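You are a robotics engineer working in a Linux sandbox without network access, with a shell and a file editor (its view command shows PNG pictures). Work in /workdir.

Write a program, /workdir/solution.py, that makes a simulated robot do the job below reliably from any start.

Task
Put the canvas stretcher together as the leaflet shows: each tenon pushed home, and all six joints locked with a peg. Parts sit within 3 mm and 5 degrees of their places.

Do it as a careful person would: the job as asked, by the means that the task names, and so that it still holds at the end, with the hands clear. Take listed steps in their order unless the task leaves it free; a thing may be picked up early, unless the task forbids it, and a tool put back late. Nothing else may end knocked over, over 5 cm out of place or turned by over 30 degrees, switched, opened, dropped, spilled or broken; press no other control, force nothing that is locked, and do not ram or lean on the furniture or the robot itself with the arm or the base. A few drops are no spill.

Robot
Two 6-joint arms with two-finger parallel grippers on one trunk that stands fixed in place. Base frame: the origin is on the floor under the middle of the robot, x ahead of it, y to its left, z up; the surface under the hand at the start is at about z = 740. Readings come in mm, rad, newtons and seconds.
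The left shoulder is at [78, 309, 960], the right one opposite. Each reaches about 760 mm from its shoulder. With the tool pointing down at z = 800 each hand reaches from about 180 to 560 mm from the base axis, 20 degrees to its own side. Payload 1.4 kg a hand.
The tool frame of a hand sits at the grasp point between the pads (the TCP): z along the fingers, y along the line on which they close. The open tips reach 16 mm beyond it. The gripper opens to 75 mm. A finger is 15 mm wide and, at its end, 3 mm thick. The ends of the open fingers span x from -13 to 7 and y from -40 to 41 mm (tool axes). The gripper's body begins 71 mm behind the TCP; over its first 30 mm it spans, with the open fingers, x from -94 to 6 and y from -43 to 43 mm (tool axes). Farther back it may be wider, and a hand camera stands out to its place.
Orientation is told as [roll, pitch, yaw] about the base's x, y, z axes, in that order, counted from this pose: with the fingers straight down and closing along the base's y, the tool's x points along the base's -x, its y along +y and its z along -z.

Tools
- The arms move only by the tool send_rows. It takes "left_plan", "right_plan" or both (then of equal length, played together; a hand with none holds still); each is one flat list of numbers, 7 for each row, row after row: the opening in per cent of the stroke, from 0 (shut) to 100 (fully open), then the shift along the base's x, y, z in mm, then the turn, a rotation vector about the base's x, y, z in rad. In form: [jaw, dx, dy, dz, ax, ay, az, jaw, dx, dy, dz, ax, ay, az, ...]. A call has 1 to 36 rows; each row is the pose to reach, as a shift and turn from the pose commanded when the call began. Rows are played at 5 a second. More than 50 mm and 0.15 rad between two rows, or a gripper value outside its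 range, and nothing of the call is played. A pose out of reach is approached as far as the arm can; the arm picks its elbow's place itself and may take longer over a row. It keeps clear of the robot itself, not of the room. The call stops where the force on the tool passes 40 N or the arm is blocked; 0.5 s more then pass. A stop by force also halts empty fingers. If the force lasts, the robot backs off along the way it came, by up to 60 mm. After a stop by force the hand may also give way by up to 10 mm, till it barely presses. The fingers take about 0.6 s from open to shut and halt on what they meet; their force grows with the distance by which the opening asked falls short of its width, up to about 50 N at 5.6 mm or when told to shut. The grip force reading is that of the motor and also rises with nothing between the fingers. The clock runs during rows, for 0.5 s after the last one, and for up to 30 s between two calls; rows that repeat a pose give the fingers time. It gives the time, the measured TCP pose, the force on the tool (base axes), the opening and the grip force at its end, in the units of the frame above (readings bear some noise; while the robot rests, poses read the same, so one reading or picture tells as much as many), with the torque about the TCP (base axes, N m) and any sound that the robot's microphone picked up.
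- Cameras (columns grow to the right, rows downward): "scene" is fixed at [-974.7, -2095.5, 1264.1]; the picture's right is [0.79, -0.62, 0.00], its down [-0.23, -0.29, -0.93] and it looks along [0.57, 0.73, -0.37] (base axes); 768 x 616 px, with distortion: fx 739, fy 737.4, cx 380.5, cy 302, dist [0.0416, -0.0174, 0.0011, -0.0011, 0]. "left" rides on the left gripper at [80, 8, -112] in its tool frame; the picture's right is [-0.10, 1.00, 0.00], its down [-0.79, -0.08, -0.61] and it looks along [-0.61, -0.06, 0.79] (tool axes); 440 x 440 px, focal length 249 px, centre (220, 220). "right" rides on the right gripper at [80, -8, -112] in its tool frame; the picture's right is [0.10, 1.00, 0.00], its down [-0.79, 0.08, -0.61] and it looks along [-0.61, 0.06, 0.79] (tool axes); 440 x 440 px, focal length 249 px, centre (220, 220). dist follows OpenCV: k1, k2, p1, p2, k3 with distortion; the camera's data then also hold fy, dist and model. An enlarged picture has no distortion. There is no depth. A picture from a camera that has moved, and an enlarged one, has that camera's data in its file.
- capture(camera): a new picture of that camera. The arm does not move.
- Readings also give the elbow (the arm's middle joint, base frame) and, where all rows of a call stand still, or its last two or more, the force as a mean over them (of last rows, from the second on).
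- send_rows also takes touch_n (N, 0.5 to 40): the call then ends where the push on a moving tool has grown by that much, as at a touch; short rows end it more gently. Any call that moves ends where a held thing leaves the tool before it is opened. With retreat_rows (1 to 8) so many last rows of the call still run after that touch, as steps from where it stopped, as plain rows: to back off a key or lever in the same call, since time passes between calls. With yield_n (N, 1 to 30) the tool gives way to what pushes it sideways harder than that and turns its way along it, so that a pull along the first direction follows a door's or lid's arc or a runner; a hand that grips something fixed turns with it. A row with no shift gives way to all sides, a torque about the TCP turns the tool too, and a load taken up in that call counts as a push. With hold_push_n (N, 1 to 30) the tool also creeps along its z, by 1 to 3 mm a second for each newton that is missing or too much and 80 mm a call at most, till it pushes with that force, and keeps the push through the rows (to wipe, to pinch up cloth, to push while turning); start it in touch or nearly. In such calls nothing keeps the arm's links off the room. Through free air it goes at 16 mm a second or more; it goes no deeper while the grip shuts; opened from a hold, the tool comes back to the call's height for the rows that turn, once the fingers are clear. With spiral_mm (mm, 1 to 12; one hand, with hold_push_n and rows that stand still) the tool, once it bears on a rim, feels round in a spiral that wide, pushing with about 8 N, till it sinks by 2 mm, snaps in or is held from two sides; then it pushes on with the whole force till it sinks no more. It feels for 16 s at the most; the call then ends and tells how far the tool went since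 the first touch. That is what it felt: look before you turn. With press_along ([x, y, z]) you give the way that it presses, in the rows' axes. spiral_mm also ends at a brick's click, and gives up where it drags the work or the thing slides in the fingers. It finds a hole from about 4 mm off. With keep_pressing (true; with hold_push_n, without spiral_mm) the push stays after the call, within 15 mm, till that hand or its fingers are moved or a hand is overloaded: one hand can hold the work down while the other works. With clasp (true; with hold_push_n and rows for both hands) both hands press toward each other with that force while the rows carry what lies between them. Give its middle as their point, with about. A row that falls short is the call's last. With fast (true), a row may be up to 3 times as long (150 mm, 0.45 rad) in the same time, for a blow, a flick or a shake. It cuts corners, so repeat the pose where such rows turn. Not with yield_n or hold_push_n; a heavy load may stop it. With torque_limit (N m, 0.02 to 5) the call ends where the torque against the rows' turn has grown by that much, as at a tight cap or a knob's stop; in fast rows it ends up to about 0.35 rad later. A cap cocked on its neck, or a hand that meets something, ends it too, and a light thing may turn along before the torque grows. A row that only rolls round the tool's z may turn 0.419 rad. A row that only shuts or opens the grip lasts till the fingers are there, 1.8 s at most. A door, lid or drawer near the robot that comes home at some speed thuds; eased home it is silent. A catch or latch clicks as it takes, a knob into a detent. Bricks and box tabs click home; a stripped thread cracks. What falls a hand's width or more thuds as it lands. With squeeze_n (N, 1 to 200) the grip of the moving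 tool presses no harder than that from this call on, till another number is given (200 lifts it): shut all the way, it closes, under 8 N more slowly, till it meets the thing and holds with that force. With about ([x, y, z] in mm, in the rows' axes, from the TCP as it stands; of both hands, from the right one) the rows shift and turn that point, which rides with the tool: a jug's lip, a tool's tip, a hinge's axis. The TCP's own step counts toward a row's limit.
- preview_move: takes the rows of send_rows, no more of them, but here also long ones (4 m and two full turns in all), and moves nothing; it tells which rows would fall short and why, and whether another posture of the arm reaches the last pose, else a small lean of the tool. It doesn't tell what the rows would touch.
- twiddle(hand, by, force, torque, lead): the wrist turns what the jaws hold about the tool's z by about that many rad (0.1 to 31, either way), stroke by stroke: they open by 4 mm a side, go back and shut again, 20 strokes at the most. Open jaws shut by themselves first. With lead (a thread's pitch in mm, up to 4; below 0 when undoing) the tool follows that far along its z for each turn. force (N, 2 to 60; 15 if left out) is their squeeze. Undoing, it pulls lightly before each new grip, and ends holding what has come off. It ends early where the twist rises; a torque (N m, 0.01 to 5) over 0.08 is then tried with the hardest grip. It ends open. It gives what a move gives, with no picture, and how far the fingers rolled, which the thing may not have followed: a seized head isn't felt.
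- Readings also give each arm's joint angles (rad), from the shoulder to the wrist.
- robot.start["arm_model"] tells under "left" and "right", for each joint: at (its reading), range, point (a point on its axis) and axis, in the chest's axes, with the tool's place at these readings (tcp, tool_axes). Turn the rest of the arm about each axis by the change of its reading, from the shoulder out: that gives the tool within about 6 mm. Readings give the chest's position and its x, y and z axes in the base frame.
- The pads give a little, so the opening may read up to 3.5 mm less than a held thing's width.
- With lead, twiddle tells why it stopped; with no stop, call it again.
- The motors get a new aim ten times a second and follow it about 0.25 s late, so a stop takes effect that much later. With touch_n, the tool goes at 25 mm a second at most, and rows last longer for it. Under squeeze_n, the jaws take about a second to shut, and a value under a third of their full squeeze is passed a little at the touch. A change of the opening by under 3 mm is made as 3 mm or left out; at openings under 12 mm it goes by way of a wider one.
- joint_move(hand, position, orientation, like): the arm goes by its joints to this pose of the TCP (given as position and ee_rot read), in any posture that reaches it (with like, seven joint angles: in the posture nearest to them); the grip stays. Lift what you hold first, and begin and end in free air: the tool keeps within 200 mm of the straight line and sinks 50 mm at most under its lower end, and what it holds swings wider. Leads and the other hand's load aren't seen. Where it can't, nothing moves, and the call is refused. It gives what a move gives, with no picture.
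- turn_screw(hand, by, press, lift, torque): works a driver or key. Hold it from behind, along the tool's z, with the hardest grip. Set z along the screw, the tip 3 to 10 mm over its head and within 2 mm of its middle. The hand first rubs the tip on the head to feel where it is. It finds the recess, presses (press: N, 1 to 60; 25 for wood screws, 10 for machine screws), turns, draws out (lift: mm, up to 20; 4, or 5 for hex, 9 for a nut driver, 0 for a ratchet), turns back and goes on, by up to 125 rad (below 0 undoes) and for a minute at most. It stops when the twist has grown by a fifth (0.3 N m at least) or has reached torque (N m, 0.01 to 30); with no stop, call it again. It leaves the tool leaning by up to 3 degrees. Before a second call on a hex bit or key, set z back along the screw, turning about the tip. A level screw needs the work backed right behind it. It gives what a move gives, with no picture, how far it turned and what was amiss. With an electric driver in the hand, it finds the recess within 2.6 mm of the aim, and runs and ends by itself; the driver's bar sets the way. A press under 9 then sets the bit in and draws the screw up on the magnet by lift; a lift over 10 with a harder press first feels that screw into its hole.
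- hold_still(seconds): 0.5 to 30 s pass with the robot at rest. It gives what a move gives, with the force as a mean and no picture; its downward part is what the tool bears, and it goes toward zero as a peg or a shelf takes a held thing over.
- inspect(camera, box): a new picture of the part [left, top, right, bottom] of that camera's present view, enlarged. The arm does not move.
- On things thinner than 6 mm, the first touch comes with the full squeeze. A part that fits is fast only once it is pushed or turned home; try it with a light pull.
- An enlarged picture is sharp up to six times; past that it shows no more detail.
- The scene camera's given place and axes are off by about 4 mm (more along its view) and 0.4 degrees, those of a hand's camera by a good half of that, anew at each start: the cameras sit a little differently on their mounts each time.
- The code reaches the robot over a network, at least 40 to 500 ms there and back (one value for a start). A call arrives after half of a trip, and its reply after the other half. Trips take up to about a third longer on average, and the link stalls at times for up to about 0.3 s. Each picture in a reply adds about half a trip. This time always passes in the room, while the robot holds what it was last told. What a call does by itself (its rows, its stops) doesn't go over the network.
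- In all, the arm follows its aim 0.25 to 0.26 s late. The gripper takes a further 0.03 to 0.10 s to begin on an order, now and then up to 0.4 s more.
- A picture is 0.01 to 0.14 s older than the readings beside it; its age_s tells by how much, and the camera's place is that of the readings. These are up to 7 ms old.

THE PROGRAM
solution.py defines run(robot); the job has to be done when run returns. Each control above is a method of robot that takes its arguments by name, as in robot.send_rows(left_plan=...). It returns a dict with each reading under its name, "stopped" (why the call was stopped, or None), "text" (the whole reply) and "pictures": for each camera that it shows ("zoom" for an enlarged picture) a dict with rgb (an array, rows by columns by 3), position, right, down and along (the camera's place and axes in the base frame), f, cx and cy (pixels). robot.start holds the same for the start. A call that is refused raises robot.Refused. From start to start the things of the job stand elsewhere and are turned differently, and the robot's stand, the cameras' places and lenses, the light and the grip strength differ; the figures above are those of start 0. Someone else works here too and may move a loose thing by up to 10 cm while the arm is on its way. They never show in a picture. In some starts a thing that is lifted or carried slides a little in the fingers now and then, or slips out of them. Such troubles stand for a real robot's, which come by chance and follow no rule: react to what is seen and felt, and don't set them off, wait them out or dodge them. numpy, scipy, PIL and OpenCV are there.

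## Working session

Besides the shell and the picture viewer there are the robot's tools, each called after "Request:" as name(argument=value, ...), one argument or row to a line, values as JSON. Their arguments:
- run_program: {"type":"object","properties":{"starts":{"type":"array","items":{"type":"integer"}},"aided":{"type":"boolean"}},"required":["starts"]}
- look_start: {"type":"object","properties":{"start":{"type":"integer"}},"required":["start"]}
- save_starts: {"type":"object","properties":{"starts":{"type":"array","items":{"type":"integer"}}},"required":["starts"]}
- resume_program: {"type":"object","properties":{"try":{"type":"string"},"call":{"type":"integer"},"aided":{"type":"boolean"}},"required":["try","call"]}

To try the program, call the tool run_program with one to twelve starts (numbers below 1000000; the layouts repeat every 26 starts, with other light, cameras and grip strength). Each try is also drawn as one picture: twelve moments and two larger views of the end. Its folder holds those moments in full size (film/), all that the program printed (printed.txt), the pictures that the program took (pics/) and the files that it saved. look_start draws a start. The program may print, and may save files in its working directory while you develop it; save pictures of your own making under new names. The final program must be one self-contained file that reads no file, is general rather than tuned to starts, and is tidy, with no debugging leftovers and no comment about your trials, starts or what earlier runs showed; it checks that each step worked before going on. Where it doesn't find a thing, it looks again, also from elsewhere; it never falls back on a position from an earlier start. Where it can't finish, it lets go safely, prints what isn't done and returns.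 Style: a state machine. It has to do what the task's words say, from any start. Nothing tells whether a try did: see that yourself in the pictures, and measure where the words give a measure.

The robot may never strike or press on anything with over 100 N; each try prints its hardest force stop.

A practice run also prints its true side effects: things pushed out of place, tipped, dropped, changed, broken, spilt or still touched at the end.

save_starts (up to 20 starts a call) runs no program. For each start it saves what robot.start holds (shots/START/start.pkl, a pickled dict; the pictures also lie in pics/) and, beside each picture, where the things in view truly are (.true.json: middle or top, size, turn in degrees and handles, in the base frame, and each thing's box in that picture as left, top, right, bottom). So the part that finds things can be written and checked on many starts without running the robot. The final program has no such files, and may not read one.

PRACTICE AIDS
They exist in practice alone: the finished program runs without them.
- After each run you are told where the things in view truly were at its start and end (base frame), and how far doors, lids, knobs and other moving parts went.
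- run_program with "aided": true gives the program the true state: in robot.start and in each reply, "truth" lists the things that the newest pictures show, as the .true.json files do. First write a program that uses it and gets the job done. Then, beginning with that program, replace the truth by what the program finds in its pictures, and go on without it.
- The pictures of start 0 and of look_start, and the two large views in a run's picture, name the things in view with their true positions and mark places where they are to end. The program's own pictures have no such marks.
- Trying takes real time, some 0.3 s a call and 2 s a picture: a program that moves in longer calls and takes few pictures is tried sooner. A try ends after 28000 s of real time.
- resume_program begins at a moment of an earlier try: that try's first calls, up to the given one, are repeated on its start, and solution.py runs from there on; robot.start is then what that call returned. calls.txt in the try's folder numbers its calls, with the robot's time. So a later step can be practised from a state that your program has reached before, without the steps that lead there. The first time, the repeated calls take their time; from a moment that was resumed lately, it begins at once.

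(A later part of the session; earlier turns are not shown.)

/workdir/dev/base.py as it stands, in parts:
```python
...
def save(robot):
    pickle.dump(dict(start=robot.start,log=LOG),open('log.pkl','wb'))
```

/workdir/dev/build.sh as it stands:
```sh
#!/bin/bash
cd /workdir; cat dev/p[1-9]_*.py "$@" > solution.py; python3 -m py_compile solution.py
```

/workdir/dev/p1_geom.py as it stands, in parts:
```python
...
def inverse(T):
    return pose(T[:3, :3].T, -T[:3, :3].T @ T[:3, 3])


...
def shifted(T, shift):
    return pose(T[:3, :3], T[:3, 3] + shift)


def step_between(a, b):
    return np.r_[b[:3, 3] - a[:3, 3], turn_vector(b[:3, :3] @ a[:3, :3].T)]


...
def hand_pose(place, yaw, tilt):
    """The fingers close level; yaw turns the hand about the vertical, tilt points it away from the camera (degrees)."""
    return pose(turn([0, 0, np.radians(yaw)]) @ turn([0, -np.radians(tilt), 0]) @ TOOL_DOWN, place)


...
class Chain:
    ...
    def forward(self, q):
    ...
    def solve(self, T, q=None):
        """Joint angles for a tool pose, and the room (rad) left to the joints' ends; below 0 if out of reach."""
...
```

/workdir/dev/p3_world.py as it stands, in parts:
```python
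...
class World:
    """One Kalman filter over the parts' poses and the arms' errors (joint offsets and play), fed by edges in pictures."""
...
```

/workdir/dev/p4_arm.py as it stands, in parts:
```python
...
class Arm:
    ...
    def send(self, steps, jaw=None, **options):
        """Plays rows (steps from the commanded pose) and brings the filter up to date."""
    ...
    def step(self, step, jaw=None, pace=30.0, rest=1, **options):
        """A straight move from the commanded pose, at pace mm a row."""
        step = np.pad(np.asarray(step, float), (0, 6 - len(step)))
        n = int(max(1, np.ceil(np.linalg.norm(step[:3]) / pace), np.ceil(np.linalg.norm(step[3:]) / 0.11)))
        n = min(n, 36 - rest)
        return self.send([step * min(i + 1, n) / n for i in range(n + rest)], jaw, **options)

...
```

View /workdir/start0/pics/000_scene.png

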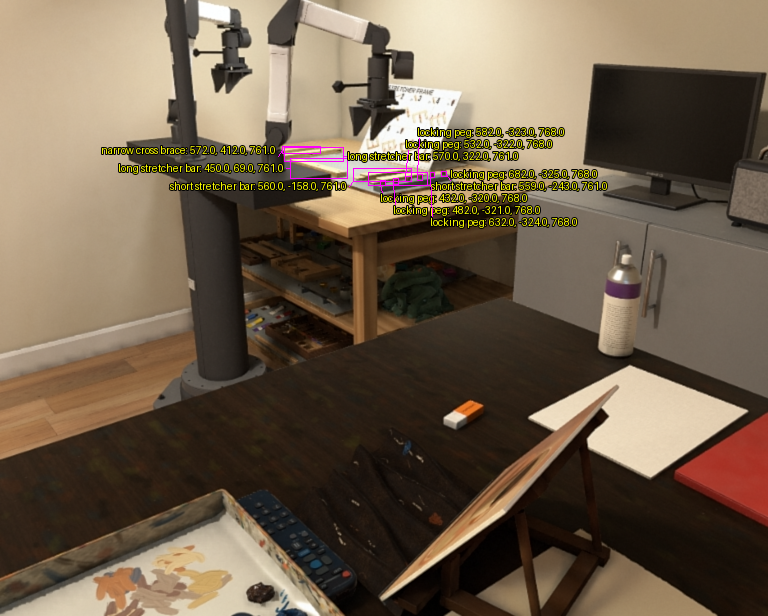

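```bash
cd /workdir && ls runs/009_start1 runs/009_start1/* | head -80; cat runs/009_start1/printed.txt | tail -60; cat dev/ov.py dev/mont.py; cat shots/0/pics/*scene.true.json | head -60
```

```text
runs/009_start1/calls.txt
runs/009_start1/film.png
runs/009_start1/o001.jpg
runs/009_start1/o002.jpg
runs/009_start1/o003.jpg
runs/009_start1/o004.jpg
runs/009_start1/o005.jpg
runs/009_start1/o006.jpg
runs/009_start1/o007.jpg
runs/009_start1/o008.jpg
runs/009_start1/o009.jpg
runs/009_start1/o010.jpg
runs/009_start1/o011.jpg
runs/009_start1/o012.jpg
runs/009_start1/o013.jpg
runs/009_start1/o014.jpg
runs/009_start1/o015.jpg
runs/009_start1/o016.jpg
runs/009_start1/o017.jpg
runs/009_start1/o018.jpg
runs/009_start1/o019.jpg
runs/009_start1/o020.jpg
runs/009_start1/o021.jpg
runs/009_start1/o022.jpg
runs/009_start1/o023.jpg
runs/009_start1/o024.jpg
runs/009_start1/o025.jpg
runs/009_start1/o026.jpg
runs/009_start1/peg.pkl
runs/009_start1/printed.txt
runs/009_start1/solution.py

runs/009_start1:
calls.txt
film
film.png
o001.jpg
o002.jpg
o003.jpg
o004.jpg
o005.jpg
o006.jpg
o007.jpg
o008.jpg
o009.jpg
o010.jpg
o011.jpg
o012.jpg
o013.jpg
o014.jpg
o015.jpg
o016.jpg
o017.jpg
o018.jpg
o019.jpg
o020.jpg
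o021.jpg
o022.jpg
o023.jpg
o024.jpg
o025.jpg
o026.jpg
peg.pkl
pics
printed.txt
solution.py

runs/009_start1/film:
00_0s.png
01_12s.png
02_18s.png
03_29s.png
04_40s.png
05_45s.png
06_55s.png
07_61s.png
08_73s.png
09_83s.png
10_88s.png
11_96s.png
  pic 1  board:81/1.00 rack:24/0.88 A:43/1.00 s1:88/0.98 s2:107/1.00 p0:14/1.00 p1:14/1.00 p2:12/1.00 p3:6/1.00
  pic 2  board:62/1.00 A:86/0.99 B:113/0.95 br:99/0.99
band [3.45 8.65 7.89 5.99 4.01 4.03] [2.68 7.86 5.38 2.94 4.64 1.57]
  pic 3  board:39/1.00 rack:22/1.00 A:13/1.00 s1:124/1.00 s2:103/0.99 p3:7/1.00 p4:13/1.00 p5:11/1.00
  pic 4  board:33/1.00 rack:10/1.00 A:3/1.00 s1:147/0.96 s2:79/0.93 p4:14/1.00 p5:9/1.00
  settle [ 0.56 -0.43  0.33] [ 0.07 -0.24  0.1 ] False
  pic 5  board:19/1.00 rack:7/1.00 s1:151/0.94 s2:61/0.97 p4:12/1.00 p5:5/1.00
  settle [ 0.31 -0.05  0.37] [-0.07  0.08 -0.03] False
gap 39.1 [-0.4 -0.1 -0.5]
  pic 6  board:18/1.00 rack:15/0.98 s1:124/0.94 s2:73/0.99 p4:11/1.00 p5:9/1.00
  pic 7  board:26/1.00 rack:20/0.99 A:9/1.00 s1:109/0.92 s2:107/0.97 p3:4/1.00 p4:14/1.00 p5:11/1.00
in hand [-20.1 -1.2 19.5 | 179.8 -20.1 179.8] world [556.5 -187.1 790.6 | -0.5 0.9 -1.7]
  pic 8  board:46/1.00 s1:108/0.92 s2:22/0.96
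  settle [-3.05 -0.82 -2.59] [-0.16  0.67 -0.05] False
  pic 9  board:42/1.00 s1:111/0.93 s2:6/0.97
  settle [-2.69  0.01 -3.9 ] [-0.19  0.45  0.28] False
  pic 10  board:41/1.00 s1:111/0.95 s2:12/0.97
rel [138.7 -130.1 4.7 | 0.2 -0.3 -0.3] [1.1  1.02 0.61 0.01 0.   0.  ]
  settle [ 0.13  0.21 -1.35] [0.08 0.12 0.01] False
  pic 11  board:43/0.98 A:25/1.00 s1:115/0.99 s2:12/0.97
rel [134.9 -129.9 1.9 | -0.1 -0.0 0.0] [0.33 0.95 0.56 0.01 0.   0.  ]
  pic 12  board:41/1.00 A:23/1.00 s1:112/0.94 s2:13/0.97
rel [132.4 -129.3 2.6 | 0.2 -0.2 0.1] A [451.0 43.4 761.0 | 0.0 0.0 -2.0] [ 2.6  0.5 -1.5]
  pic 13  board:43/0.98 A:27/1.00 s1:110/0.94 s2:19/0.96
rel [128.2 -129.6 3.0 | 0.0 -0.2 0.1] A [450.5 43.8 761.0 | 0.0 0.0 -2.4] [ 2.   1.2 -0.8]
  pic 14  board:42/1.00 A:44/0.97 s1:87/0.99 s2:24/0.98
rel [118.7 -129.3 3.6 | 0.2 -0.5 0.2] A [449.6 43.7 761.0 | 0.0 0.0 -2.9] [ 6.5  2.9 -1.7]
  pic 15  board:47/1.00 A:67/0.87 s1:77/0.99 s2:26/0.98
rel [113.1 -129.1 2.1 | 0.1 -0.3 0.3] A [448.3 43.1 761.0 | 0.0 0.0 -3.4] [ 2.4  0.6 -0.7]
  pic 16  board:45/1.00 rack:5/1.00 A:90/0.37 s1:71/1.00 s2:29/0.97
rel [102.5 -128.8 3.1 | 0.1 -0.5 0.5] A [447.6 42.1 761.0 | 0.0 0.0 -4.0] [-0.5 -1.4 -1.4]
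  pic 17  board:36/1.00 rack:6/1.00 A:91/0.39 s1:71/1.00 s2:31/0.94
rel [102.0 -127.2 2.8 | 0.1 -0.3 1.5] A [446.3 41.5 761.0 | 0.0 0.0 -5.2] [ 2.   0.8 -1.1]
  pic 18  board:53/1.00 rack:8/1.00 A:40/1.00 s1:106/1.00 s2:47/1.00 p5:5/1.00
rel [105.5 -128.6 0.0 | -0.0 -0.0 0.9]
  pic 19  board:96/1.00 rack:31/0.68 s1:35/0.99 s2:48/0.94 p0:13/1.00 p1:14/1.00 p2:11/1.00 p3:10/1.00 p4:7/1.00 p5:6/1.00
  pic 20  board:77/1.00 rack:30/0.80 s1:31/0.97 s2:40/0.94 p0:15/1.00 p1:14/1.00 p2:12/1.00 p3:8/1.00 p4:5/1.00 p5:3/1.00
  settle [-2.54  0.18 -2.24] [-0.1   0.68  0.05] False
  pic 21  board:61/1.00 rack:19/0.72 s1:24/0.92 s2:38/0.95 p0:17/1.00 p1:15/1.00 p2:10/1.00 p3:6/1.00 p4:3/1.00
  settle [-2.08  0.21 -1.34] [-0.01  0.33  0.04] False
gap 14.4 [-1.  -0.2  1.2]
  pic 22  board:37/1.00 rack:14/0.51 s2:14/0.98 p0:26/1.00 p1:20/1.00
  pic 23  board:100/1.00 rack:21/0.63 s1:34/0.97 s2:55/0.96 p0:7/0.78 p2:4/1.00 p3:4/1.00 p4:3/1.00 p5:3/1.00
  pic 24  board:6/1.00 rack:12/0.73 p0:19/0.84 p2:13/1.00
in hand [9.4 -1.0 17.6 | 179.6 -20.0 -179.9] world [432.4 -346.9 810.6 | -0.2 -1.4 -1.9]
  pic 25  board:35/0.95 rack:51/0.21 s2:100/0.24 p1:9/0.09 p2:4/0.12 p3:9/0.10 p4:9/0.04 p5:9/0.02
  pic 26  board:4/0.75 rack:39/0.00 p0:11/0.05 p1:17/0.03
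[-0.2 -14.0 315.5 | -97.3 -3.4 -1.8]
import sys,cv2,numpy as np
d=sys.argv[1]; cols=int(sys.argv[2]); sc=float(sys.argv[3]); ims=[]
for n in sys.argv[4:]:
    im=cv2.imread(f'/workdir/runs/{d}/o{int(n):03d}.jpg'); top=im[:50].copy(); im=im[230:].copy(); im[:50,:400]=top[:,:400]
    cv2.putText(im,n,(800,40),0,1,(0,255,255),2); ims.append(cv2.resize(im,None,fx=sc,fy=sc,interpolation=cv2.INTER_AREA))
while len(ims)%cols: ims.append(ims[0]*0)
cv2.imwrite('/tmp/m.png',np.vstack([np.hstack(ims[i:i+cols]) for i in range(0,len(ims),cols)]))
import sys
from PIL import Image, ImageDraw
def mont(files,out='/tmp/m.png',cols=3,scale=1,flip=False):
    ims=[Image.open(f).convert('RGB') for f in files]
    if flip: ims=[i.rotate(180) for i in ims]
    ims=[i.resize((int(i.width*scale),int(i.height*scale)),Image.LANCZOS) for i in ims]
    w=max(i.width for i in ims);h=max(i.height for i in ims)
    cols=min(cols,len(ims))
    W=Image.new('RGB',(w*cols,h*((len(ims)+cols-1)//cols)))
    for k,i in enumerate(ims):
        ImageDraw.Draw(i).text((3,3),files[k].split('/')[-1],fill=(0,255,0))
        W.paste(i,((k%cols)*w,(k//cols)*h))
    W.save(out)
if __name__=='__main__':
    mont(sys.argv[4:],cols=int(sys.argv[1]),scale=float(sys.argv[2]),flip=sys.argv[3]=='1')
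{"time_s": 0.0, "things": [{"name": "long stretcher bar", "centre": [450.0, 69.0, 761.0], "size": [300.0, 40.0, 18.0], "yaw": -91.0, "tilt": 0, "foot_top_z": [752.0, 770.0], "box": [290, 158, 347, 178]}, {"name": "long stretcher bar", "centre": [570.0, 322.0, 761.0], "size": [300.0, 40.0, 18.0], "yaw": 179.0, "tilt": 0, "foot_top_z": [752.0, 770.0], "box": [284, 147, 343, 161]}, {"name": "short stretcher bar", "centre": [560.0, -158.0, 761.0], "size": [40.0, 224.0, 18.0], "yaw": -91.0, "tilt": 0, "foot_top_z": [752.0, 770.0], "box": [353, 168, 411, 181]}, {"name": "short stretcher bar", "centre": [559.0, -243.0, 761.0], "size": [40.0, 224.0, 18.0], "yaw": -91.0, "tilt": 0, "foot_top_z": [752.0, 770.0], "box": [368, 172, 427, 185]}, {"name": "narrow cross brace", "centre": [572.0, 412.0, 761.0], "size": [28.0, 224.0, 18.0], "yaw": -91.0, "tilt": 0, "foot_top_z": [752.0, 770.0], "box": [282, 146, 320, 153]}, {"name": "locking peg", "centre": [432.0, -320.0, 768.0], "size": [16.0, 16.0, 31.0], "yaw": -91.0, "tilt": 0, "foot_top_z": [753.0, 784.0], "box": [380, 180, 385, 185]}, {"name": "locking peg", "centre": [482.0, -321.0, 768.0], "size": [16.0, 16.0, 31.0], "yaw": -91.0, "tilt": 0, "foot_top_z": [753.0, 784.0], "box": [393, 178, 398, 184]}, {"name": "locking peg", "centre": [532.0, -322.0, 768.0], "size": [16.0, 16.0, 31.0], "yaw": -91.0, "tilt": 0, "foot_top_z": [753.0, 784.0], "box": [405, 176, 411, 181]}, {"name": "locking peg", "centre": [582.0, -323.0, 768.0], "size": [16.0, 16.0, 31.0], "yaw": -91.0, "tilt": 0, "foot_top_z": [753.0, 784.0], "box": [417, 174, 422, 180]}, {"name": "locking peg", "centre": [632.0, -324.0, 768.0], "size": [16.0, 16.0, 31.0], "yaw": -91.0, "tilt": 0, "foot_top_z": [753.0, 784.0], "box": [430, 172, 434, 177]}, {"name": "locking peg", "centre":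 [682.0, -325.0, 768.0], "size": [16.0, 16.0, 31.0], "yaw": -91.0, "tilt": 0, "foot_top_z": [753.0, 784.0], "box": [441, 171, 446, 176]}]}
```

View /workdir/runs/009_start1/film.png

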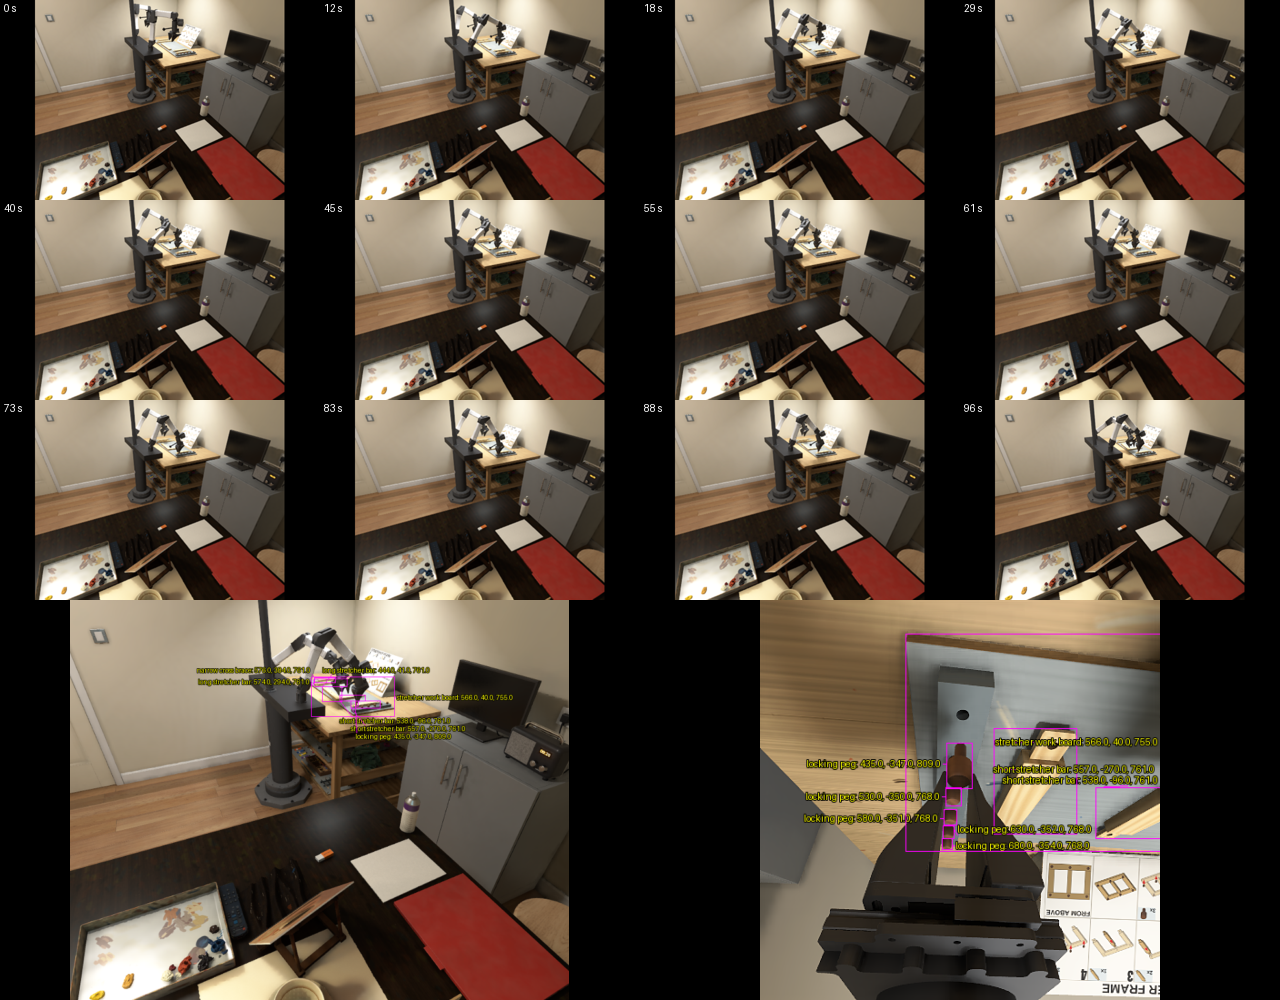

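```bash
cd /workdir && ls runs/004_start0/pics runs/005_start0/pics pics; ls /tmp/*.png; cat runs/009_start1/calls.txt | head -20
```

```text
pics:

runs/004_start0/pics:
000_left.json
000_left.png
000_right.json
000_right.png
000_scene.json
000_scene.png
002_right.json
002_right.png
005_right.json
005_right.png
007_right.json
007_right.png
010_right.json
010_right.png
012_right.json
012_right.png
013_zoom.json
013_zoom.png

runs/005_start0/pics:
000_left.json
000_left.png
000_right.json
000_right.png
000_scene.json
000_scene.png
004_right.json
004_right.png
005_zoom.json
005_zoom.png
006_zoom.json
006_zoom.png
007_zoom.json
007_zoom.png
008_zoom.json
008_zoom.png
009_zoom.json
009_zoom.png
013_right.json
013_right.png
014_zoom.json
014_zoom.png
015_zoom.json
015_zoom.png
016_zoom.json
016_zoom.png
020_right.json
020_right.png
021_zoom.json
021_zoom.png
022_zoom.json
022_zoom.png
025_right.json
025_right.png
026_zoom.json
026_zoom.png
027_zoom.json
027_zoom.png
/tmp/006_start1.png
/tmp/006_start24.png
/tmp/m.png
/tmp/m1.png
1 2.7 s send_rows
2 4.6 s send_rows
3 6.0 s send_rows
4 7.5 s send_rows
5 9.1 s send_rows
6 9.3 s capture
7 11.8 s send_rows
8 13.7 s send_rows
9 15.1 s send_rows
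10 16.6 s send_rows
11 18.2 s send_rows
12 18.4 s capture
13 20.4 s send_rows
14 20.7 s capture
15 22.2 s send_rows
16 22.5 s capture
17 23.8 s send_rows
18 25.0 s send_rows
19 26.1 s send_rows
20 27.3 s send_rows
```

```bash
cd /workdir && python3 dev/mont.py 3 1 1 runs/005_start0/pics/004_right.png runs/005_start0/pics/00[5-9]_zoom.png
```

```text
(no output)
```

View /tmp/m.png

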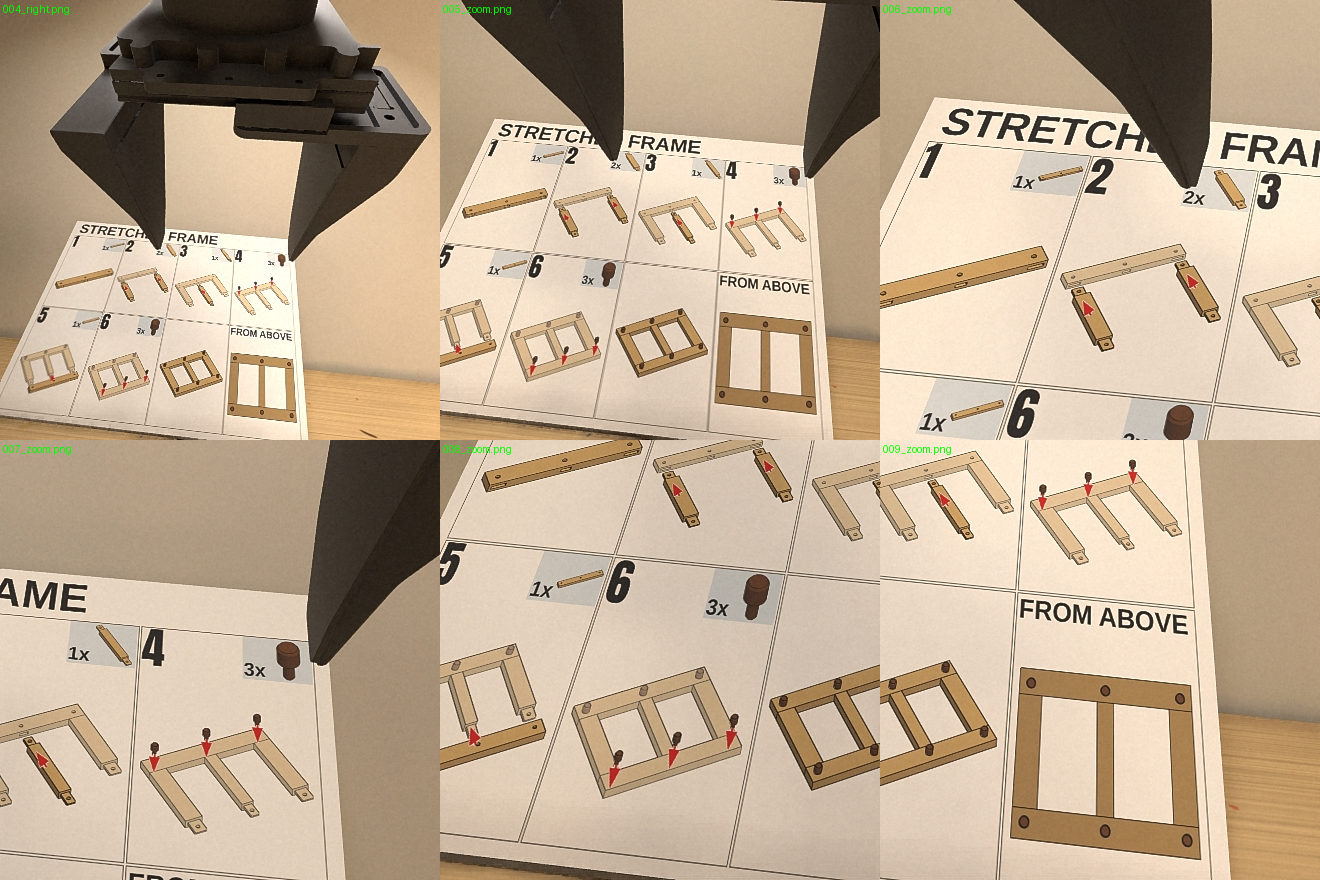

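```bash
cd /workdir && python3 -c "
import numpy as np
np.set_printoptions(precision=1,suppress=True,linewidth=200)
L=np.load('runs/010_start1/log.npy')
print(L.shape)
for i in range(1,44):
    r=L[i]; print(i,'%.1f'%r[0],'aim',(r[1:7]-L[1,1:7])*1000,'q',(r[13:19]-L[1,1:7])*1000,'F',r[19:])
"
```

```text
(87, 22)
1 4.4 aim [0. 0. 0. 0. 0. 0.] q [-5.5 -5.1 -2.9  4.3 -2.9 -6.9] F [-0.3 -0.7  0.1]
2 5.6 aim [ 1.  -2.   2.1 -2.   1.5  1.5] q [-4.9 -4.  -4.6  6.8 -2.5 -6.4] F [-0.7 -0.3  0.4]
3 6.7 aim [ 2.  -4.1  4.1 -4.   3.   3. ] q [-4.4 -5.  -2.6  3.9 -2.5 -5.9] F [-0.4 -0.9  1.2]
4 7.9 aim [ 3.  -6.   6.  -6.   4.5  4.5] q [-0.3 -4.1 -4.4  6.6 -0.9 -2.1] F [-1.1 -0.5  0.4]
5 9.1 aim [ 4. -8.  8. -8.  6.  6.] q [ 2.4 -5.8  5.6 -7.   2.6  3.4] F [ 0.1 -0.6 -1.2]
6 10.2 aim [  5.  -10.   10.  -10.    7.5   7.5] q [ 1.9 -5.5  5.6 -7.3  2.5  2.9] F [-0.2 -0.1 -0.5]
7 11.3 aim [  6. -12.  12. -12.   9.   9.] q [ 1.9 -5.5  5.6 -7.3  2.5  2.9] F [0.1 0.3 0.4]
8 12.5 aim [  7.  -14.1  14.1 -14.   10.5  10.5] q [  4.2 -10.9  14.9 -15.3   5.3   6.1] F [ 1.5 -0.4  0. ]
9 13.7 aim [  8.  -16.1  16.1 -16.1  12.   12. ] q [  4.9 -10.6  14.5 -15.2   4.9   4.9] F [ 0.6 -0.2 -0.6]
10 14.8 aim [  9.  -18.1  18.1 -18.1  13.4  13.5] q [  4.9 -10.6  14.5 -15.2   4.9   4.9] F [ 0.7 -0.7 -0.3]
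11 15.9 aim [ 10. -20.  20. -20.  15.  15.] q [  6.7 -14.5  18.7 -18.8   8.8  13.2] F [ 1.2 -0.2 -1.8]
12 17.1 aim [  9.  -18.   18.  -18.   13.5  13.5] q [  6.9 -14.5  18.7 -18.8   8.8  13.4] F [ 0.3 -0.5 -0.7]
13 18.3 aim [  8. -16.  16. -16.  12.  12.] q [  6.6 -13.6  19.4 -18.3   8.9  13.1] F [ 0.7  0.  -1.1]
14 19.5 aim [  7.  -14.   14.  -14.   10.5  10.5] q [  4.7 -14.4  18.9 -15.9   7.   13.1] F [ 0.5  0.2 -0.3]
15 20.6 aim [  6. -12.  12. -12.   9.   9.] q [  4.7 -14.4  18.9 -15.9   7.   13.1] F [-0.1  0.2 -0.5]
16 21.8 aim [  5.  -10.   10.  -10.    7.5   7.5] q [  4.3 -13.5  16.1 -12.    6.8   7.1] F [ 0.   0.7 -0.3]
17 22.9 aim [ 4.  -8.   8.1 -8.1  6.   6. ] q [  4.3 -13.8  16.  -11.7   6.8   7.1] F [-0.5  0.5 -0.2]
18 24.1 aim [ 3.  -6.   6.1 -6.1  4.5  4.5] q [  4.2 -15.1  18.4 -14.8   7.    8. ] F [-1.8  0.4 -0.1]
19 25.3 aim [ 2. -4.  4. -4.  3.  3.] q [ 2.1 -4.   1.4 -2.7  5.1  6.8] F [-0.9  1.1  0.4]
20 26.4 aim [ 1.  -2.   2.  -2.   1.5  1.5] q [ 2.1 -4.   1.4 -2.7  5.1  6.8] F [-1.1 -0.4 -0.1]
21 27.6 aim [ 0. -0.  0. -0.  0. -0.] q [ 0.1 -0.9 -3.4  4.3  1.3 -1.8] F [-2.  -0.1  0.7]
22 28.8 aim [-1.   2.  -2.   2.  -1.5 -1.5] q [-0.5 -1.7 -2.7  4.4  1.1 -2.3] F [-2.1  0.1  0.9]
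23 29.9 aim [-2.  4. -4.  4. -3. -3.] q [-1.   0.8 -3.1  4.3  1.1 -2.9] F [-0.4  0.  -0.3]
24 31.0 aim [-3.   6.  -6.   6.  -4.5 -4.5] q [-1.   1.1 -3.6  4.4  1.1 -2.8] F [-0.9  0.5  0.4]
25 32.2 aim [-4.  8. -8.  8. -6. -6.] q [-1.4  7.2 -8.3  8.2 -0.6 -3.4] F [-1.2  1.1 -0.6]
26 33.3 aim [ -5.   10.  -10.    9.9  -7.5  -7.5] q [-1.7  7.2 -8.3  8.2 -0.7 -3.7] F [-0.2 -0.6 -0.4]
27 34.5 aim [ -6.   11.9 -11.9  11.9  -9.   -9. ] q [-1.7  7.6 -8.8  8.4 -0.7 -3.6] F [-0.4  0.5  0.7]
28 35.6 aim [ -7.   14.  -14.   14.  -10.5 -10.5] q [ -4.1   9.4 -11.3  12.5  -5.6 -12.7] F [-1.6 -0.1 -0.2]
29 36.7 aim [ -8.  16. -16.  16. -12. -12.] q [ -9.1  15.  -19.6  17.9 -13.4 -12.7] F [-1.  -0.6  0.1]
30 37.9 aim [ -7.   14.  -14.   14.  -10.5 -10.5] q [ -8.1  14.8 -19.5  15.8 -12.2 -11.7] F [-0.1 -0.3  0.6]
31 39.0 aim [ -6.  12. -12.  12.  -9.  -9.] q [ -6.5  14.5 -19.4  16.  -12.  -11.2] F [-0.4  1.  -0.5]
32 40.2 aim [ -5.   10.  -10.   10.   -7.5  -7.5] q [ -6.   14.4 -19.3  16.  -11.8 -10.6] F [0.6 0.1 0.3]
33 41.3 aim [-4.  8. -8.  8. -6. -6.] q [ -6.   14.4 -19.3  16.  -11.8 -10.6] F [ 0.   0.5 -0.1]
34 42.5 aim [-3.   6.  -6.   6.  -4.5 -4.5] q [-5.6 10.6 -8.7  7.8 -8.1 -5.5] F [-1.1  0.  -0.8]
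35 43.6 aim [-2.  4. -4.  4. -3. -3.] q [-4.2 10.3 -9.2  8.6 -7.7 -4.2] F [ 0.6 -0.6  0.1]
36 44.8 aim [-1.   2.  -1.9  2.  -1.5 -1.5] q [-3.   8.5 -2.7 -0.3 -6.3 -4.9] F [1.4 0.  0.2]
37 45.9 aim [-0.  -0.   0.1 -0.  -0.  -0. ] q [-3.3  7.2 -3.3  0.7 -6.5 -5.1] F [ 0.  -0.5 -0.2]
38 47.1 aim [ 1.  -2.   2.1 -2.   1.5  1.5] q [-1.9  6.7 -2.6  0.4 -6.  -3.8] F [ 1.1 -0.7 -1.1]
39 48.2 aim [ 2. -4.  4. -4.  3.  3.] q [-1.7  1.9  3.3 -5.1 -1.5  1.2] F [ 0.9 -0.7 -0.4]
40 49.4 aim [ 3.  -6.   6.  -6.   4.5  4.5] q [-0.9  2.3  2.3 -4.3 -3.3  2. ] F [0.6 0.  0.1]
41 50.6 aim [ 4.  -8.   8.1 -8.   6.   6. ] q [ 0.5 -1.2  5.4 -7.1 -0.7  4.3] F [ 1.7  0.3 -0.1]
42 51.7 aim [  5.  -10.   10.1 -10.    7.5   7.5] q [ 0.5 -1.2  5.4 -7.1 -0.7  4.3] F [ 1.3 -0.8 -0.5]
43 52.9 aim [  6.  -12.1  12.1 -12.    9.    9. ] q [ 1.6 -2.9  4.6 -4.7 -0.3  5.3] F [ 0.5 -0.5 -1. ]
```

```bash
cd /workdir && cat > dev/x2.py <<'EOF'
def run(robot):
    w=World(); L=Arm(robot,w,'left'); R=Arm(robot,w,'right')
    def go(a,T,**k): a.step(step_between(a.aim,T),**k)
    def rows(a,Ts,**k): a.send([step_between(a.aim,T) for T in Ts],**k)
    for a,s in ((R,-1),(L,1)):
        go(a,hand_pose((400,350*s,900),0,10))
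        for T in (hand_pose((450,60*s,810),-25*s,30),hand_pose((590,70*s,810),0,30)):
            go(a,T); q=a.chain.solve(T,a.q)[0]; J=a.chain.forward(q)[1]
            F=lambda dq: a.chain.forward(q+dq)[0]@inverse(a.chain.forward(q)[0])@T
            print(a.side,T[:3,3],'dq for 10 up',1000*np.linalg.solve(J,[0,0,10,0,0,0]))
            def rep(name,Ts,n=5,**k):
                E=[]
                for i in range(n):
                    rows(a,Ts,**k); m=step_between(T,a.read); E.append(np.r_[m[:3],np.degrees(m[3:])])
                E=np.array(E); print('  ',name,'mean',E.mean(0),'sd',E.std(0))
            up=lambda h: shifted(T,(0,0,h))
            rep('A fast',[up(10),up(20),up(20),up(10),T,T])
            rep('A slow',[up(10),up(20),up(20),up(17),up(14),up(11),up(8),up(5),up(2),T,T])
            sg=np.array([1,-1,1,-1,1,1])*0.025
            rep('B',[F(sg*k) for k in (.5,1,1,.75,.5,.25,0,0)])
            rep('C',[F(sg*k*(-1)**(i//2)) for i,k in enumerate(np.linspace(.8,0,20))]+[T])
            rep('C2',[F(sg*k*(-1)**(i)) for i,k in enumerate(np.linspace(.9,0,16))]+[T])
        go(a,hand_pose((400,350*s,900),0,10))
EOF
dev/build.sh dev/dbg.py dev/x2.py
```

```text
(no output)
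```

Request:
run_program(
  starts=[1,3],
)

```text
start 1: the program ran to its end; ended at 350 s after 108 calls; force stops 0; side effects: none; picture: runs/011_start1/film.png
truly, at the start (base frame, mm): long stretcher bar middle [451.0, 43.0, 761.0], turned -92.0 degrees; long stretcher bar middle [574.0, 294.0, 761.0], turned 178.0 degrees; short stretcher bar middle [560.0, -185.0, 761.0], turned -92.0 degrees; short stretcher bar middle [557.0, -270.0, 761.0], turned -92.0 degrees; narrow cross brace middle [576.0, 384.0, 761.0], turned -92.0 degrees; locking peg middle [630.0, -352.0, 768.0], turned -92.0 degrees; locking peg middle [680.0, -354.0, 768.0], turned -92.0 degrees
truly, at the end (base frame, mm): long stretcher bar middle [505.0, 2.0, 761.0], turned -90.0 degrees; long stretcher bar middle [574.0, 294.0, 761.0], turned 178.0 degrees; short stretcher bar middle [560.0, -185.0, 761.0], turned -92.0 degrees; short stretcher bar middle [557.0, -270.0, 761.0], turned -92.0 degrees; narrow cross brace middle [576.0, 384.0, 761.0], turned -92.0 degrees; locking peg middle [430.0, -347.0, 768.0], turned -92.0 degrees; locking peg middle [480.0, -348.0, 768.0], turned -92.0 degrees; locking peg middle [530.0, -350.0, 768.0], turned -92.0 degrees; locking peg middle [580.0, -351.0, 768.0], turned -92.0 degrees; locking peg middle [630.0, -352.0, 768.0], turned -92.0 degrees; locking peg middle [680.0, -354.0, 768.0], turned -92.0 degrees; stretcher work board middle [566.0, 40.0, 755.0], turned -92.0 degrees
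right [450. -60. 810.] dq for 10 up [  0.   -20.95 -12.04  32.99   0.    -0.  ]
   A fast mean [ 0.94  0.48  2.52  0.31 -0.07  0.12] sd [0.47 0.45 0.42 0.05 0.12 0.05]
   A slow mean [ 1.06  0.96  3.04  0.24 -0.13  0.12] sd [0.42 0.43 0.8  0.04 0.08 0.03]
   B mean [ 0.14  0.84  1.7   0.1  -0.12 -0.09] sd [0.53 0.49 0.57 0.05 0.11 0.14]
   C mean [-0.18 -0.28 -0.74 -0.13  0.08 -0.05] sd [0.47 0.32 0.71 0.11 0.11 0.1 ]
   C2 mean [-0.18 -0.12 -0.3  -0.03  0.24  0.06] sd [0.35 0.5  0.46 0.06 0.08 0.08]
right [590. -70. 810.] dq for 10 up [  0.   -10.27 -20.27  30.54  -0.     0.  ]
   A fast mean [ 1.34  1.22  4.7   0.27 -0.4   0.17] sd [0.67 0.5  1.1  0.04 0.08 0.03]
   A slow mean [ 0.86  0.8   3.12  0.2  -0.19  0.07] sd [0.69 0.43 0.73 0.06 0.14 0.02]
   B mean [ 0.78  1.26  2.58  0.08 -0.33 -0.22] sd [0.17 0.44 0.42 0.04 0.09 0.2 ]
   C mean [-0.02 -0.26 -0.02  0.03  0.03  0.04] sd [0.33 0.62 0.98 0.07 0.1  0.12]
   C2 mean [ 0.54 -0.06 -0.06  0.04  0.09  0.14] sd [0.45 0.29 0.99 0.06 0.1  0.09]
left [450.  60. 810.] dq for 10 up [ -0.   -20.95 -12.05  33.    -0.     0.  ]
   A fast mean [ 0.42 -0.86  2.8  -0.07 -0.16 -0.1 ] sd [0.43 0.4  0.23 0.02 0.04 0.  ]
   A slow mean [ 0.64 -0.32  2.84 -0.05 -0.11 -0.12] sd [0.39 0.21 0.39 0.02 0.05 0.05]
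   B mean [-0.14 -0.68  2.06 -0.02 -0.42  0.02] sd [0.29 0.19 0.48 0.03 0.11 0.09]
   C mean [-0.4   0.32 -0.28  0.06  0.05  0.01] sd [0.57 0.34 0.82 0.08 0.11 0.06]
   C2 mean [-1.06  0.32 -0.48  0.11  0.12 -0.16] sd [0.22 0.24 0.46 0.14 0.07 0.08]
left [590.  70. 810.] dq for 10 up [  0.   -10.26 -20.28  30.55   0.     0.  ]
   A fast mean [ 0.5  -1.74  5.04 -0.31 -0.24 -0.22] sd [0.65 0.3  0.74 0.05 0.09 0.03]
   A slow mean [ 0.34 -1.16  4.34 -0.27 -0.13 -0.16] sd [0.4  0.39 1.11 0.06 0.09 0.03]
   B mean [-0.1  -0.6   2.72 -0.07 -0.37  0.14] sd [0.55 0.3  0.6  0.09 0.14 0.07]
   C mean [-0.62  0.22 -1.22  0.06  0.08  0.06] sd [0.4  0.17 0.47 0.15 0.02 0.16]
   C2 mean [-0.12 -0.08  0.14 -0.13  0.02 -0.09] sd [0.47 0.25 1.19 0.08 0.12 0.14]

start 3: the program ran to its end; ended at 333 s after 108 calls; force stops 0; side effects: none; picture: runs/011_start3/film.png
truly, at the start (base frame, mm): long stretcher bar middle [440.0, 63.0, 761.0], turned -91.0 degrees; long stretcher bar middle [559.0, 316.0, 761.0], turned 179.0 degrees; short stretcher bar middle [551.0, -164.0, 761.0], turned -91.0 degrees; short stretcher bar middle [549.0, -249.0, 761.0], turned -91.0 degrees; narrow cross brace middle [561.0, 406.0, 761.0], turned -91.0 degrees; locking peg middle [423.0, -327.0, 768.0], turned -91.0 degrees; locking peg middle [473.0, -328.0, 768.0], turned -91.0 degrees; locking peg middle [523.0, -329.0, 768.0], turned -91.0 degrees; locking peg middle [573.0, -330.0, 768.0], turned -91.0 degrees; locking peg middle [623.0, -330.0, 768.0], turned -91.0 degrees; locking peg middle [673.0, -331.0, 768.0], turned -91.0 degrees
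truly, at the end (base frame, mm): long stretcher bar middle [440.0, 63.0, 761.0], turned -91.0 degrees; long stretcher bar middle [559.0, 316.0, 761.0], turned 179.0 degrees; short stretcher bar middle [551.0, -164.0, 761.0], turned -91.0 degrees; short stretcher bar middle [549.0, -249.0, 761.0], turned -91.0 degrees; narrow cross brace middle [561.0, 406.0, 761.0], turned -91.0 degrees; locking peg middle [423.0, -327.0, 768.0], turned -91.0 degrees; locking peg middle [473.0, -328.0, 768.0], turned -91.0 degrees; locking peg middle [523.0, -329.0, 768.0], turned -91.0 degrees; locking peg middle [573.0, -330.0, 768.0], turned -91.0 degrees; locking peg middle [623.0, -330.0, 768.0], turned -91.0 degrees; locking peg middle [673.0, -331.0, 768.0], turned -91.0 degrees; stretcher work board middle [555.0, 61.0, 755.0], turned -91.0 degrees
right [450. -60. 810.] dq for 10 up [ -0.   -20.97 -12.02  32.99  -0.     0.  ]
   A fast mean [ 1.02  0.7   2.94  0.27 -0.24 -0.06] sd [0.4  0.19 0.43 0.02 0.04 0.02]
   A slow mean [ 1.22  0.82  2.62  0.27 -0.22 -0.07] sd [0.32 0.16 0.4  0.   0.   0.03]
   B mean [-0.24  0.46  1.36  0.16 -0.2  -0.02] sd [0.39 0.27 0.22 0.07 0.09 0.05]
   C mean [-0.16 -0.18 -0.28 -0.02  0.07  0.04] sd [0.29 0.42 0.8  0.11 0.08 0.13]
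   C2 mean [ 0.08 -0.1  -0.78  0.02  0.1  -0.05] sd [0.37 0.36 0.49 0.13 0.15 0.08]
right [590. -70. 810.] dq for 10 up [  0.   -10.29 -20.25  30.53  -0.     0.  ]
   A fast mean [ 0.6   2.08  4.9   0.14 -0.44  0.24] sd [0.41 0.35 0.65 0.05 0.09 0.04]
   A slow mean [ 0.6   1.02  3.48  0.06 -0.31  0.08] sd [0.38 0.35 0.84 0.05 0.1  0.08]
   B mean [ 0.7   0.8   2.78  0.1  -0.36 -0.08] sd [0.33 0.35 0.39 0.07 0.1  0.19]
   C mean [-0.04 -0.14 -0.44 -0.07  0.07 -0.09] sd [0.58 0.49 1.38 0.12 0.09 0.04]
   C2 mean [-0.18  0.24  0.44  0.02 -0.01  0.03] sd [0.38 0.36 1.32 0.13 0.14 0.11]
left [450.  60. 810.] dq for 10 up [ -0.   -20.97 -12.01  32.99  -0.     0.  ]
   A fast mean [ 0.88 -0.56  2.9  -0.14 -0.07  0.02] sd [0.36 0.3  0.54 0.02 0.05 0.  ]
   A slow mean [ 0.76 -0.7   3.42 -0.15 -0.09  0.04] sd [0.27 0.19 0.45 0.02 0.05 0.05]
   B mean [-0.84 -0.72  1.7  -0.13 -0.41  0.22] sd [0.48 0.34 0.62 0.12 0.13 0.08]
   C mean [-0.58  0.46 -0.5  -0.02  0.1   0.08] sd [0.5  0.21 0.46 0.06 0.13 0.06]
   C2 mean [-0.86  0.28 -0.4   0.03  0.1   0.01] sd [0.34 0.23 0.37 0.08 0.12 0.07]
left [590.  70. 810.] dq for 10 up [  0.   -10.3  -20.22  30.52  -0.     0.  ]
   A fast mean [-0.12 -1.42  3.1  -0.18 -0.3  -0.02] sd [0.72 0.67 1.44 0.13 0.13 0.06]
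   A slow mean [-0.12 -0.82  2.88 -0.11 -0.23  0.01] sd [0.28 0.62 0.67 0.08 0.1  0.06]
   B mean [ 0.2  -1.74  3.4  -0.06 -0.5   0.18] sd [0.45 0.65 0.53 0.1  0.08 0.16]
   C mean [-0.34  0.14 -0.76  0.03  0.14  0.04] sd [0.66 0.39 1.46 0.12 0.12 0.15]
   C2 mean [-0.68  0.08 -0.26  0.02  0.09 -0.01] sd [0.32 0.44 1.35 0.1  0.13 0.14]
```

```bash
cd /workdir && cat > dev/x2.py <<'EOF'
def run(robot):
    w=World(); L=Arm(robot,w,'left'); R=Arm(robot,w,'right'); log=[]
    def go(a,T,**k): return a.step(step_between(a.aim,T),**k)
    def rows(a,Ts,**k): a.send([step_between(a.aim,T) for T in Ts],**k)
    def dither(a):
        T=a.aim; q=a.chain.solve(T,a.q)[0]; sg=np.array([1,-1,1,-1,1,1])*0.025
        F=lambda dq: a.chain.forward(q+dq)[0]@inverse(a.chain.forward(q)[0])@T
        rows(a,[F(sg*k*(-1)**(i)) for i,k in enumerate(np.linspace(.9,0,16))]+[T])
    def rec(a,tag):
        dq=a.chain.solve(a.aim,a.q)[0]-a.q; J=a.chain.forward(a.q)[1]
        tau=J.T@np.r_[a.force/1000,a.moment]
        log.append(np.r_[dq,tau]); m=step_between(a.read,a.aim)
        print(tag,'read',a.read[:3,3],'aim-read',m[:3],np.degrees(m[3:]),'F',a.force,'dq',dq*1000,'tau',tau,a.stopped)
    for a,s,T in ((R,-1,hand_pose((580,-30,800),50,25)),(L,1,hand_pose((580,130,800),20,45))):
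        go(a,hand_pose((400,350*s,900),0,10),jaw=0); go(a,shifted(T,(0,0,50))); go(a,T); dither(a); rec(a,'free')
        for i in range(16):
            a.step((0,0,-5),rest=2); rec(a,'press')
            if a.stopped or abs(a.force[2])>28: break
        if abs(a.force[2])>12:
            for d in ((0,8,0),(0,-16,0),(0,8,0),(8,0,0),(-16,0,0),(8,0,0)):
                a.step(d,rest=2); rec(a,'side')
        go(a,T); dither(a); rec(a,'free')
        r=a.step((0,0,-60),pace=4,touch_n=8); print(r['text']); rec(a,'touch'); stop=a.read
        r=a.step((0,0,0)); rec(a,'zero')
        a.step((0,0,30)); dither(a); rec(a,'up30')
        a.aim=a.read
        r=a.send([np.r_[0,0,-k,0,0,0] for k in np.linspace(3,24,8)]+[np.r_[0,0,-24,0,0,0]]*25,hold_push_n=15,press_along=[0,0,-1]); print(r['text']); rec(a,'hold')
        a.aim=a.read
        r=a.step((0,0,0)); rec(a,'zero')
        a.step((0,0,40)); dither(a); rec(a,'up40')
        go(a,hand_pose((400,350*s,900),0,10))
    np.save('log.npy',np.array(log))
EOF
dev/build.sh dev/dbg.py dev/x2.py
```

```text
(no output)
```

Request:
run_program(
  starts=[3],
)

```text
start 3: the program ran to its end; ended at 119 s after 68 calls; force stops 0; side effects: none; picture: runs/012_start3/film.png
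truly, at the start (base frame, mm): long stretcher bar middle [440.0, 63.0, 761.0], turned -91.0 degrees; long stretcher bar middle [559.0, 316.0, 761.0], turned 179.0 degrees; short stretcher bar middle [551.0, -164.0, 761.0], turned -91.0 degrees; short stretcher bar middle [549.0, -249.0, 761.0], turned -91.0 degrees; narrow cross brace middle [561.0, 406.0, 761.0], turned -91.0 degrees; locking peg middle [423.0, -327.0, 768.0], turned -91.0 degrees; locking peg middle [473.0, -328.0, 768.0], turned -91.0 degrees; locking peg middle [523.0, -329.0, 768.0], turned -91.0 degrees; locking peg middle [573.0, -330.0, 768.0], turned -91.0 degrees; locking peg middle [623.0, -330.0, 768.0], turned -91.0 degrees; locking peg middle [673.0, -331.0, 768.0], turned -91.0 degrees
truly, at the end (base frame, mm): long stretcher bar middle [443.0, 62.0, 761.0], turned -91.0 degrees; long stretcher bar middle [559.0, 316.0, 761.0], turned 179.0 degrees; short stretcher bar middle [551.0, -164.0, 761.0], turned -91.0 degrees; short stretcher bar middle [549.0, -249.0, 761.0], turned -91.0 degrees; narrow cross brace middle [561.0, 406.0, 761.0], turned -91.0 degrees; locking peg middle [423.0, -327.0, 768.0], turned -91.0 degrees; locking peg middle [473.0, -328.0, 768.0], turned -91.0 degrees; locking peg middle [523.0, -329.0, 768.0], turned -91.0 degrees; locking peg middle [573.0, -330.0, 768.0], turned -91.0 degrees; locking peg middle [623.0, -330.0, 768.0], turned -91.0 degrees; locking peg middle [673.0, -331.0, 768.0], turned -91.0 degrees; stretcher work board middle [555.0, 61.0, 755.0], turned -91.0 degrees; easel upright middle [555.0, 430.0, 480.0], turned -90.0 degrees; easel upright middle [555.0, 530.0, 480.0], turned -90.0 degrees
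int angles: [-0.143, 0.316, 0.0, 1.787, 0.874, 1.545, -0.136]
right_elbow: [160.9, -315.0, 1211.1]
left joints allow a turn about the tool's z of: [2.618, -1.396]
chest position: [0.0, -0.0, 960.2]
chest axes: [[1.0, 0.0, 0.0], [0.0, 1.0, 0.0], [0.0, 0.0, 1.0]]
stopped in row 13 (left hand): the force on the tool changed by as much as was asked; the commanded pose now lies on the row's line, as far along as the tool got
touch read [585.4 129.  772.9] aim-read [0. 0. 0.] [0. 0. 0.] F [ 1.1 -0.2 -0.4] dq [0. 0. 0. 0. 0. 0.] tau [-0.07 -0.   -0.26 -0.19  0.02 -0.  ] stopped in row 13 (left hand): the force on the tool changed by as much as was asked; the commanded pose now lies on the row's line, as far along as the tool got
zero read [585.4 129.  772.8] aim-read [0.  0.  0.1] [ 0.   -0.    0.11] F [ 0.7 -0.5  0.4] dq [ 0.27  0.29 -1.27  2.03  1.36  2.09] tau [ 0.14 -0.36 -0.41 -0.21 -0.06  0.04] False
up30 read [583.2 129.7 799.4] aim-read [ 2.2 -0.7  3.5] [ 0.11 -0.51  0.15] F [-0.9  0.3  0. ] dq [ 1.42 -1.55 -7.91  2.1   6.68 -0.  ] tau [ 0.02  0.14  0.31  0.19 -0.01 -0.03] False
time: 109.3
left_position: [609.7, 115.2, 768.6]
left_ee_rot: [-0.126, -0.871, 0.412]
left_ft_force: [-4.6, 1.8, 15.7]
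left_mean force: [-4.8, 3.01, 15.33]
left_moment: [-0.59, 1.81, -0.44]
left_finger_gap: 0.0
left_finger_force: 34.7
left_joint angles: [0.426, 0.979, 0.0, 1.445, -0.037, 2.072, 0.578]
left_elbow: [278.0, 201.0, 1106.9]
right_position: [395.8, -350.0, 893.8]
right_ee_rot: [0.003, -0.164, -0.005]
right_ft_force: [0.2, -0.1, -0.8]
right_mean force: [0.3, 0.01, 0.01]
right_moment: [0.01, -0.02, -0.01]
right_finger_gap: 0.0
right_finger_force: 35.9
right_joint angles: [-0.143, 0.316, 0.0, 1.787, 0.874, 1.545, -0.136]
right_elbow: [160.9, -315.0, 1211.1]
left joints allow a turn about the tool's z of: [2.618, -1.396]
chest position: [-0.3, -0.0, 960.2]
chest axes: [[1.0, 0.0, 0.0003], [0.0, 1.0, 0.0], [-0.0003, 0.0, 1.0]]
hold read [609.7 115.2 768.6] aim-read [-26.5  14.5   6.8] [2.52 5.46 1.64] F [-4.6  1.8 15.7] dq [ -0.17 -67.5   41.14 143.28  18.75  24.44] tau [ 0.3  -6.4  -2.23  0.29 -0.41 -0.26] False
zero read [609.8 115.1 768.6] aim-read [-0.1  0.1  0. ] [0. 0. 0.] F [-4.1  1.7 16.5] dq [-0.1  -0.44  0.92 -0.51 -0.07 -0.08] tau [ 0.28 -6.95 -2.68  0.08 -0.37 -0.28] False
up40 read [598.4 125.4 770.7] aim-read [ 11.3 -10.2  37.9] [-1.35 -1.46 -2.02] F [-0.4  1.1  2.3] dq [  0.7  -55.06 -49.6   61.21 -31.26 -21.12] tau [-0.5  -1.08 -0.47 -0.11  0.27 -0.07] False
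```

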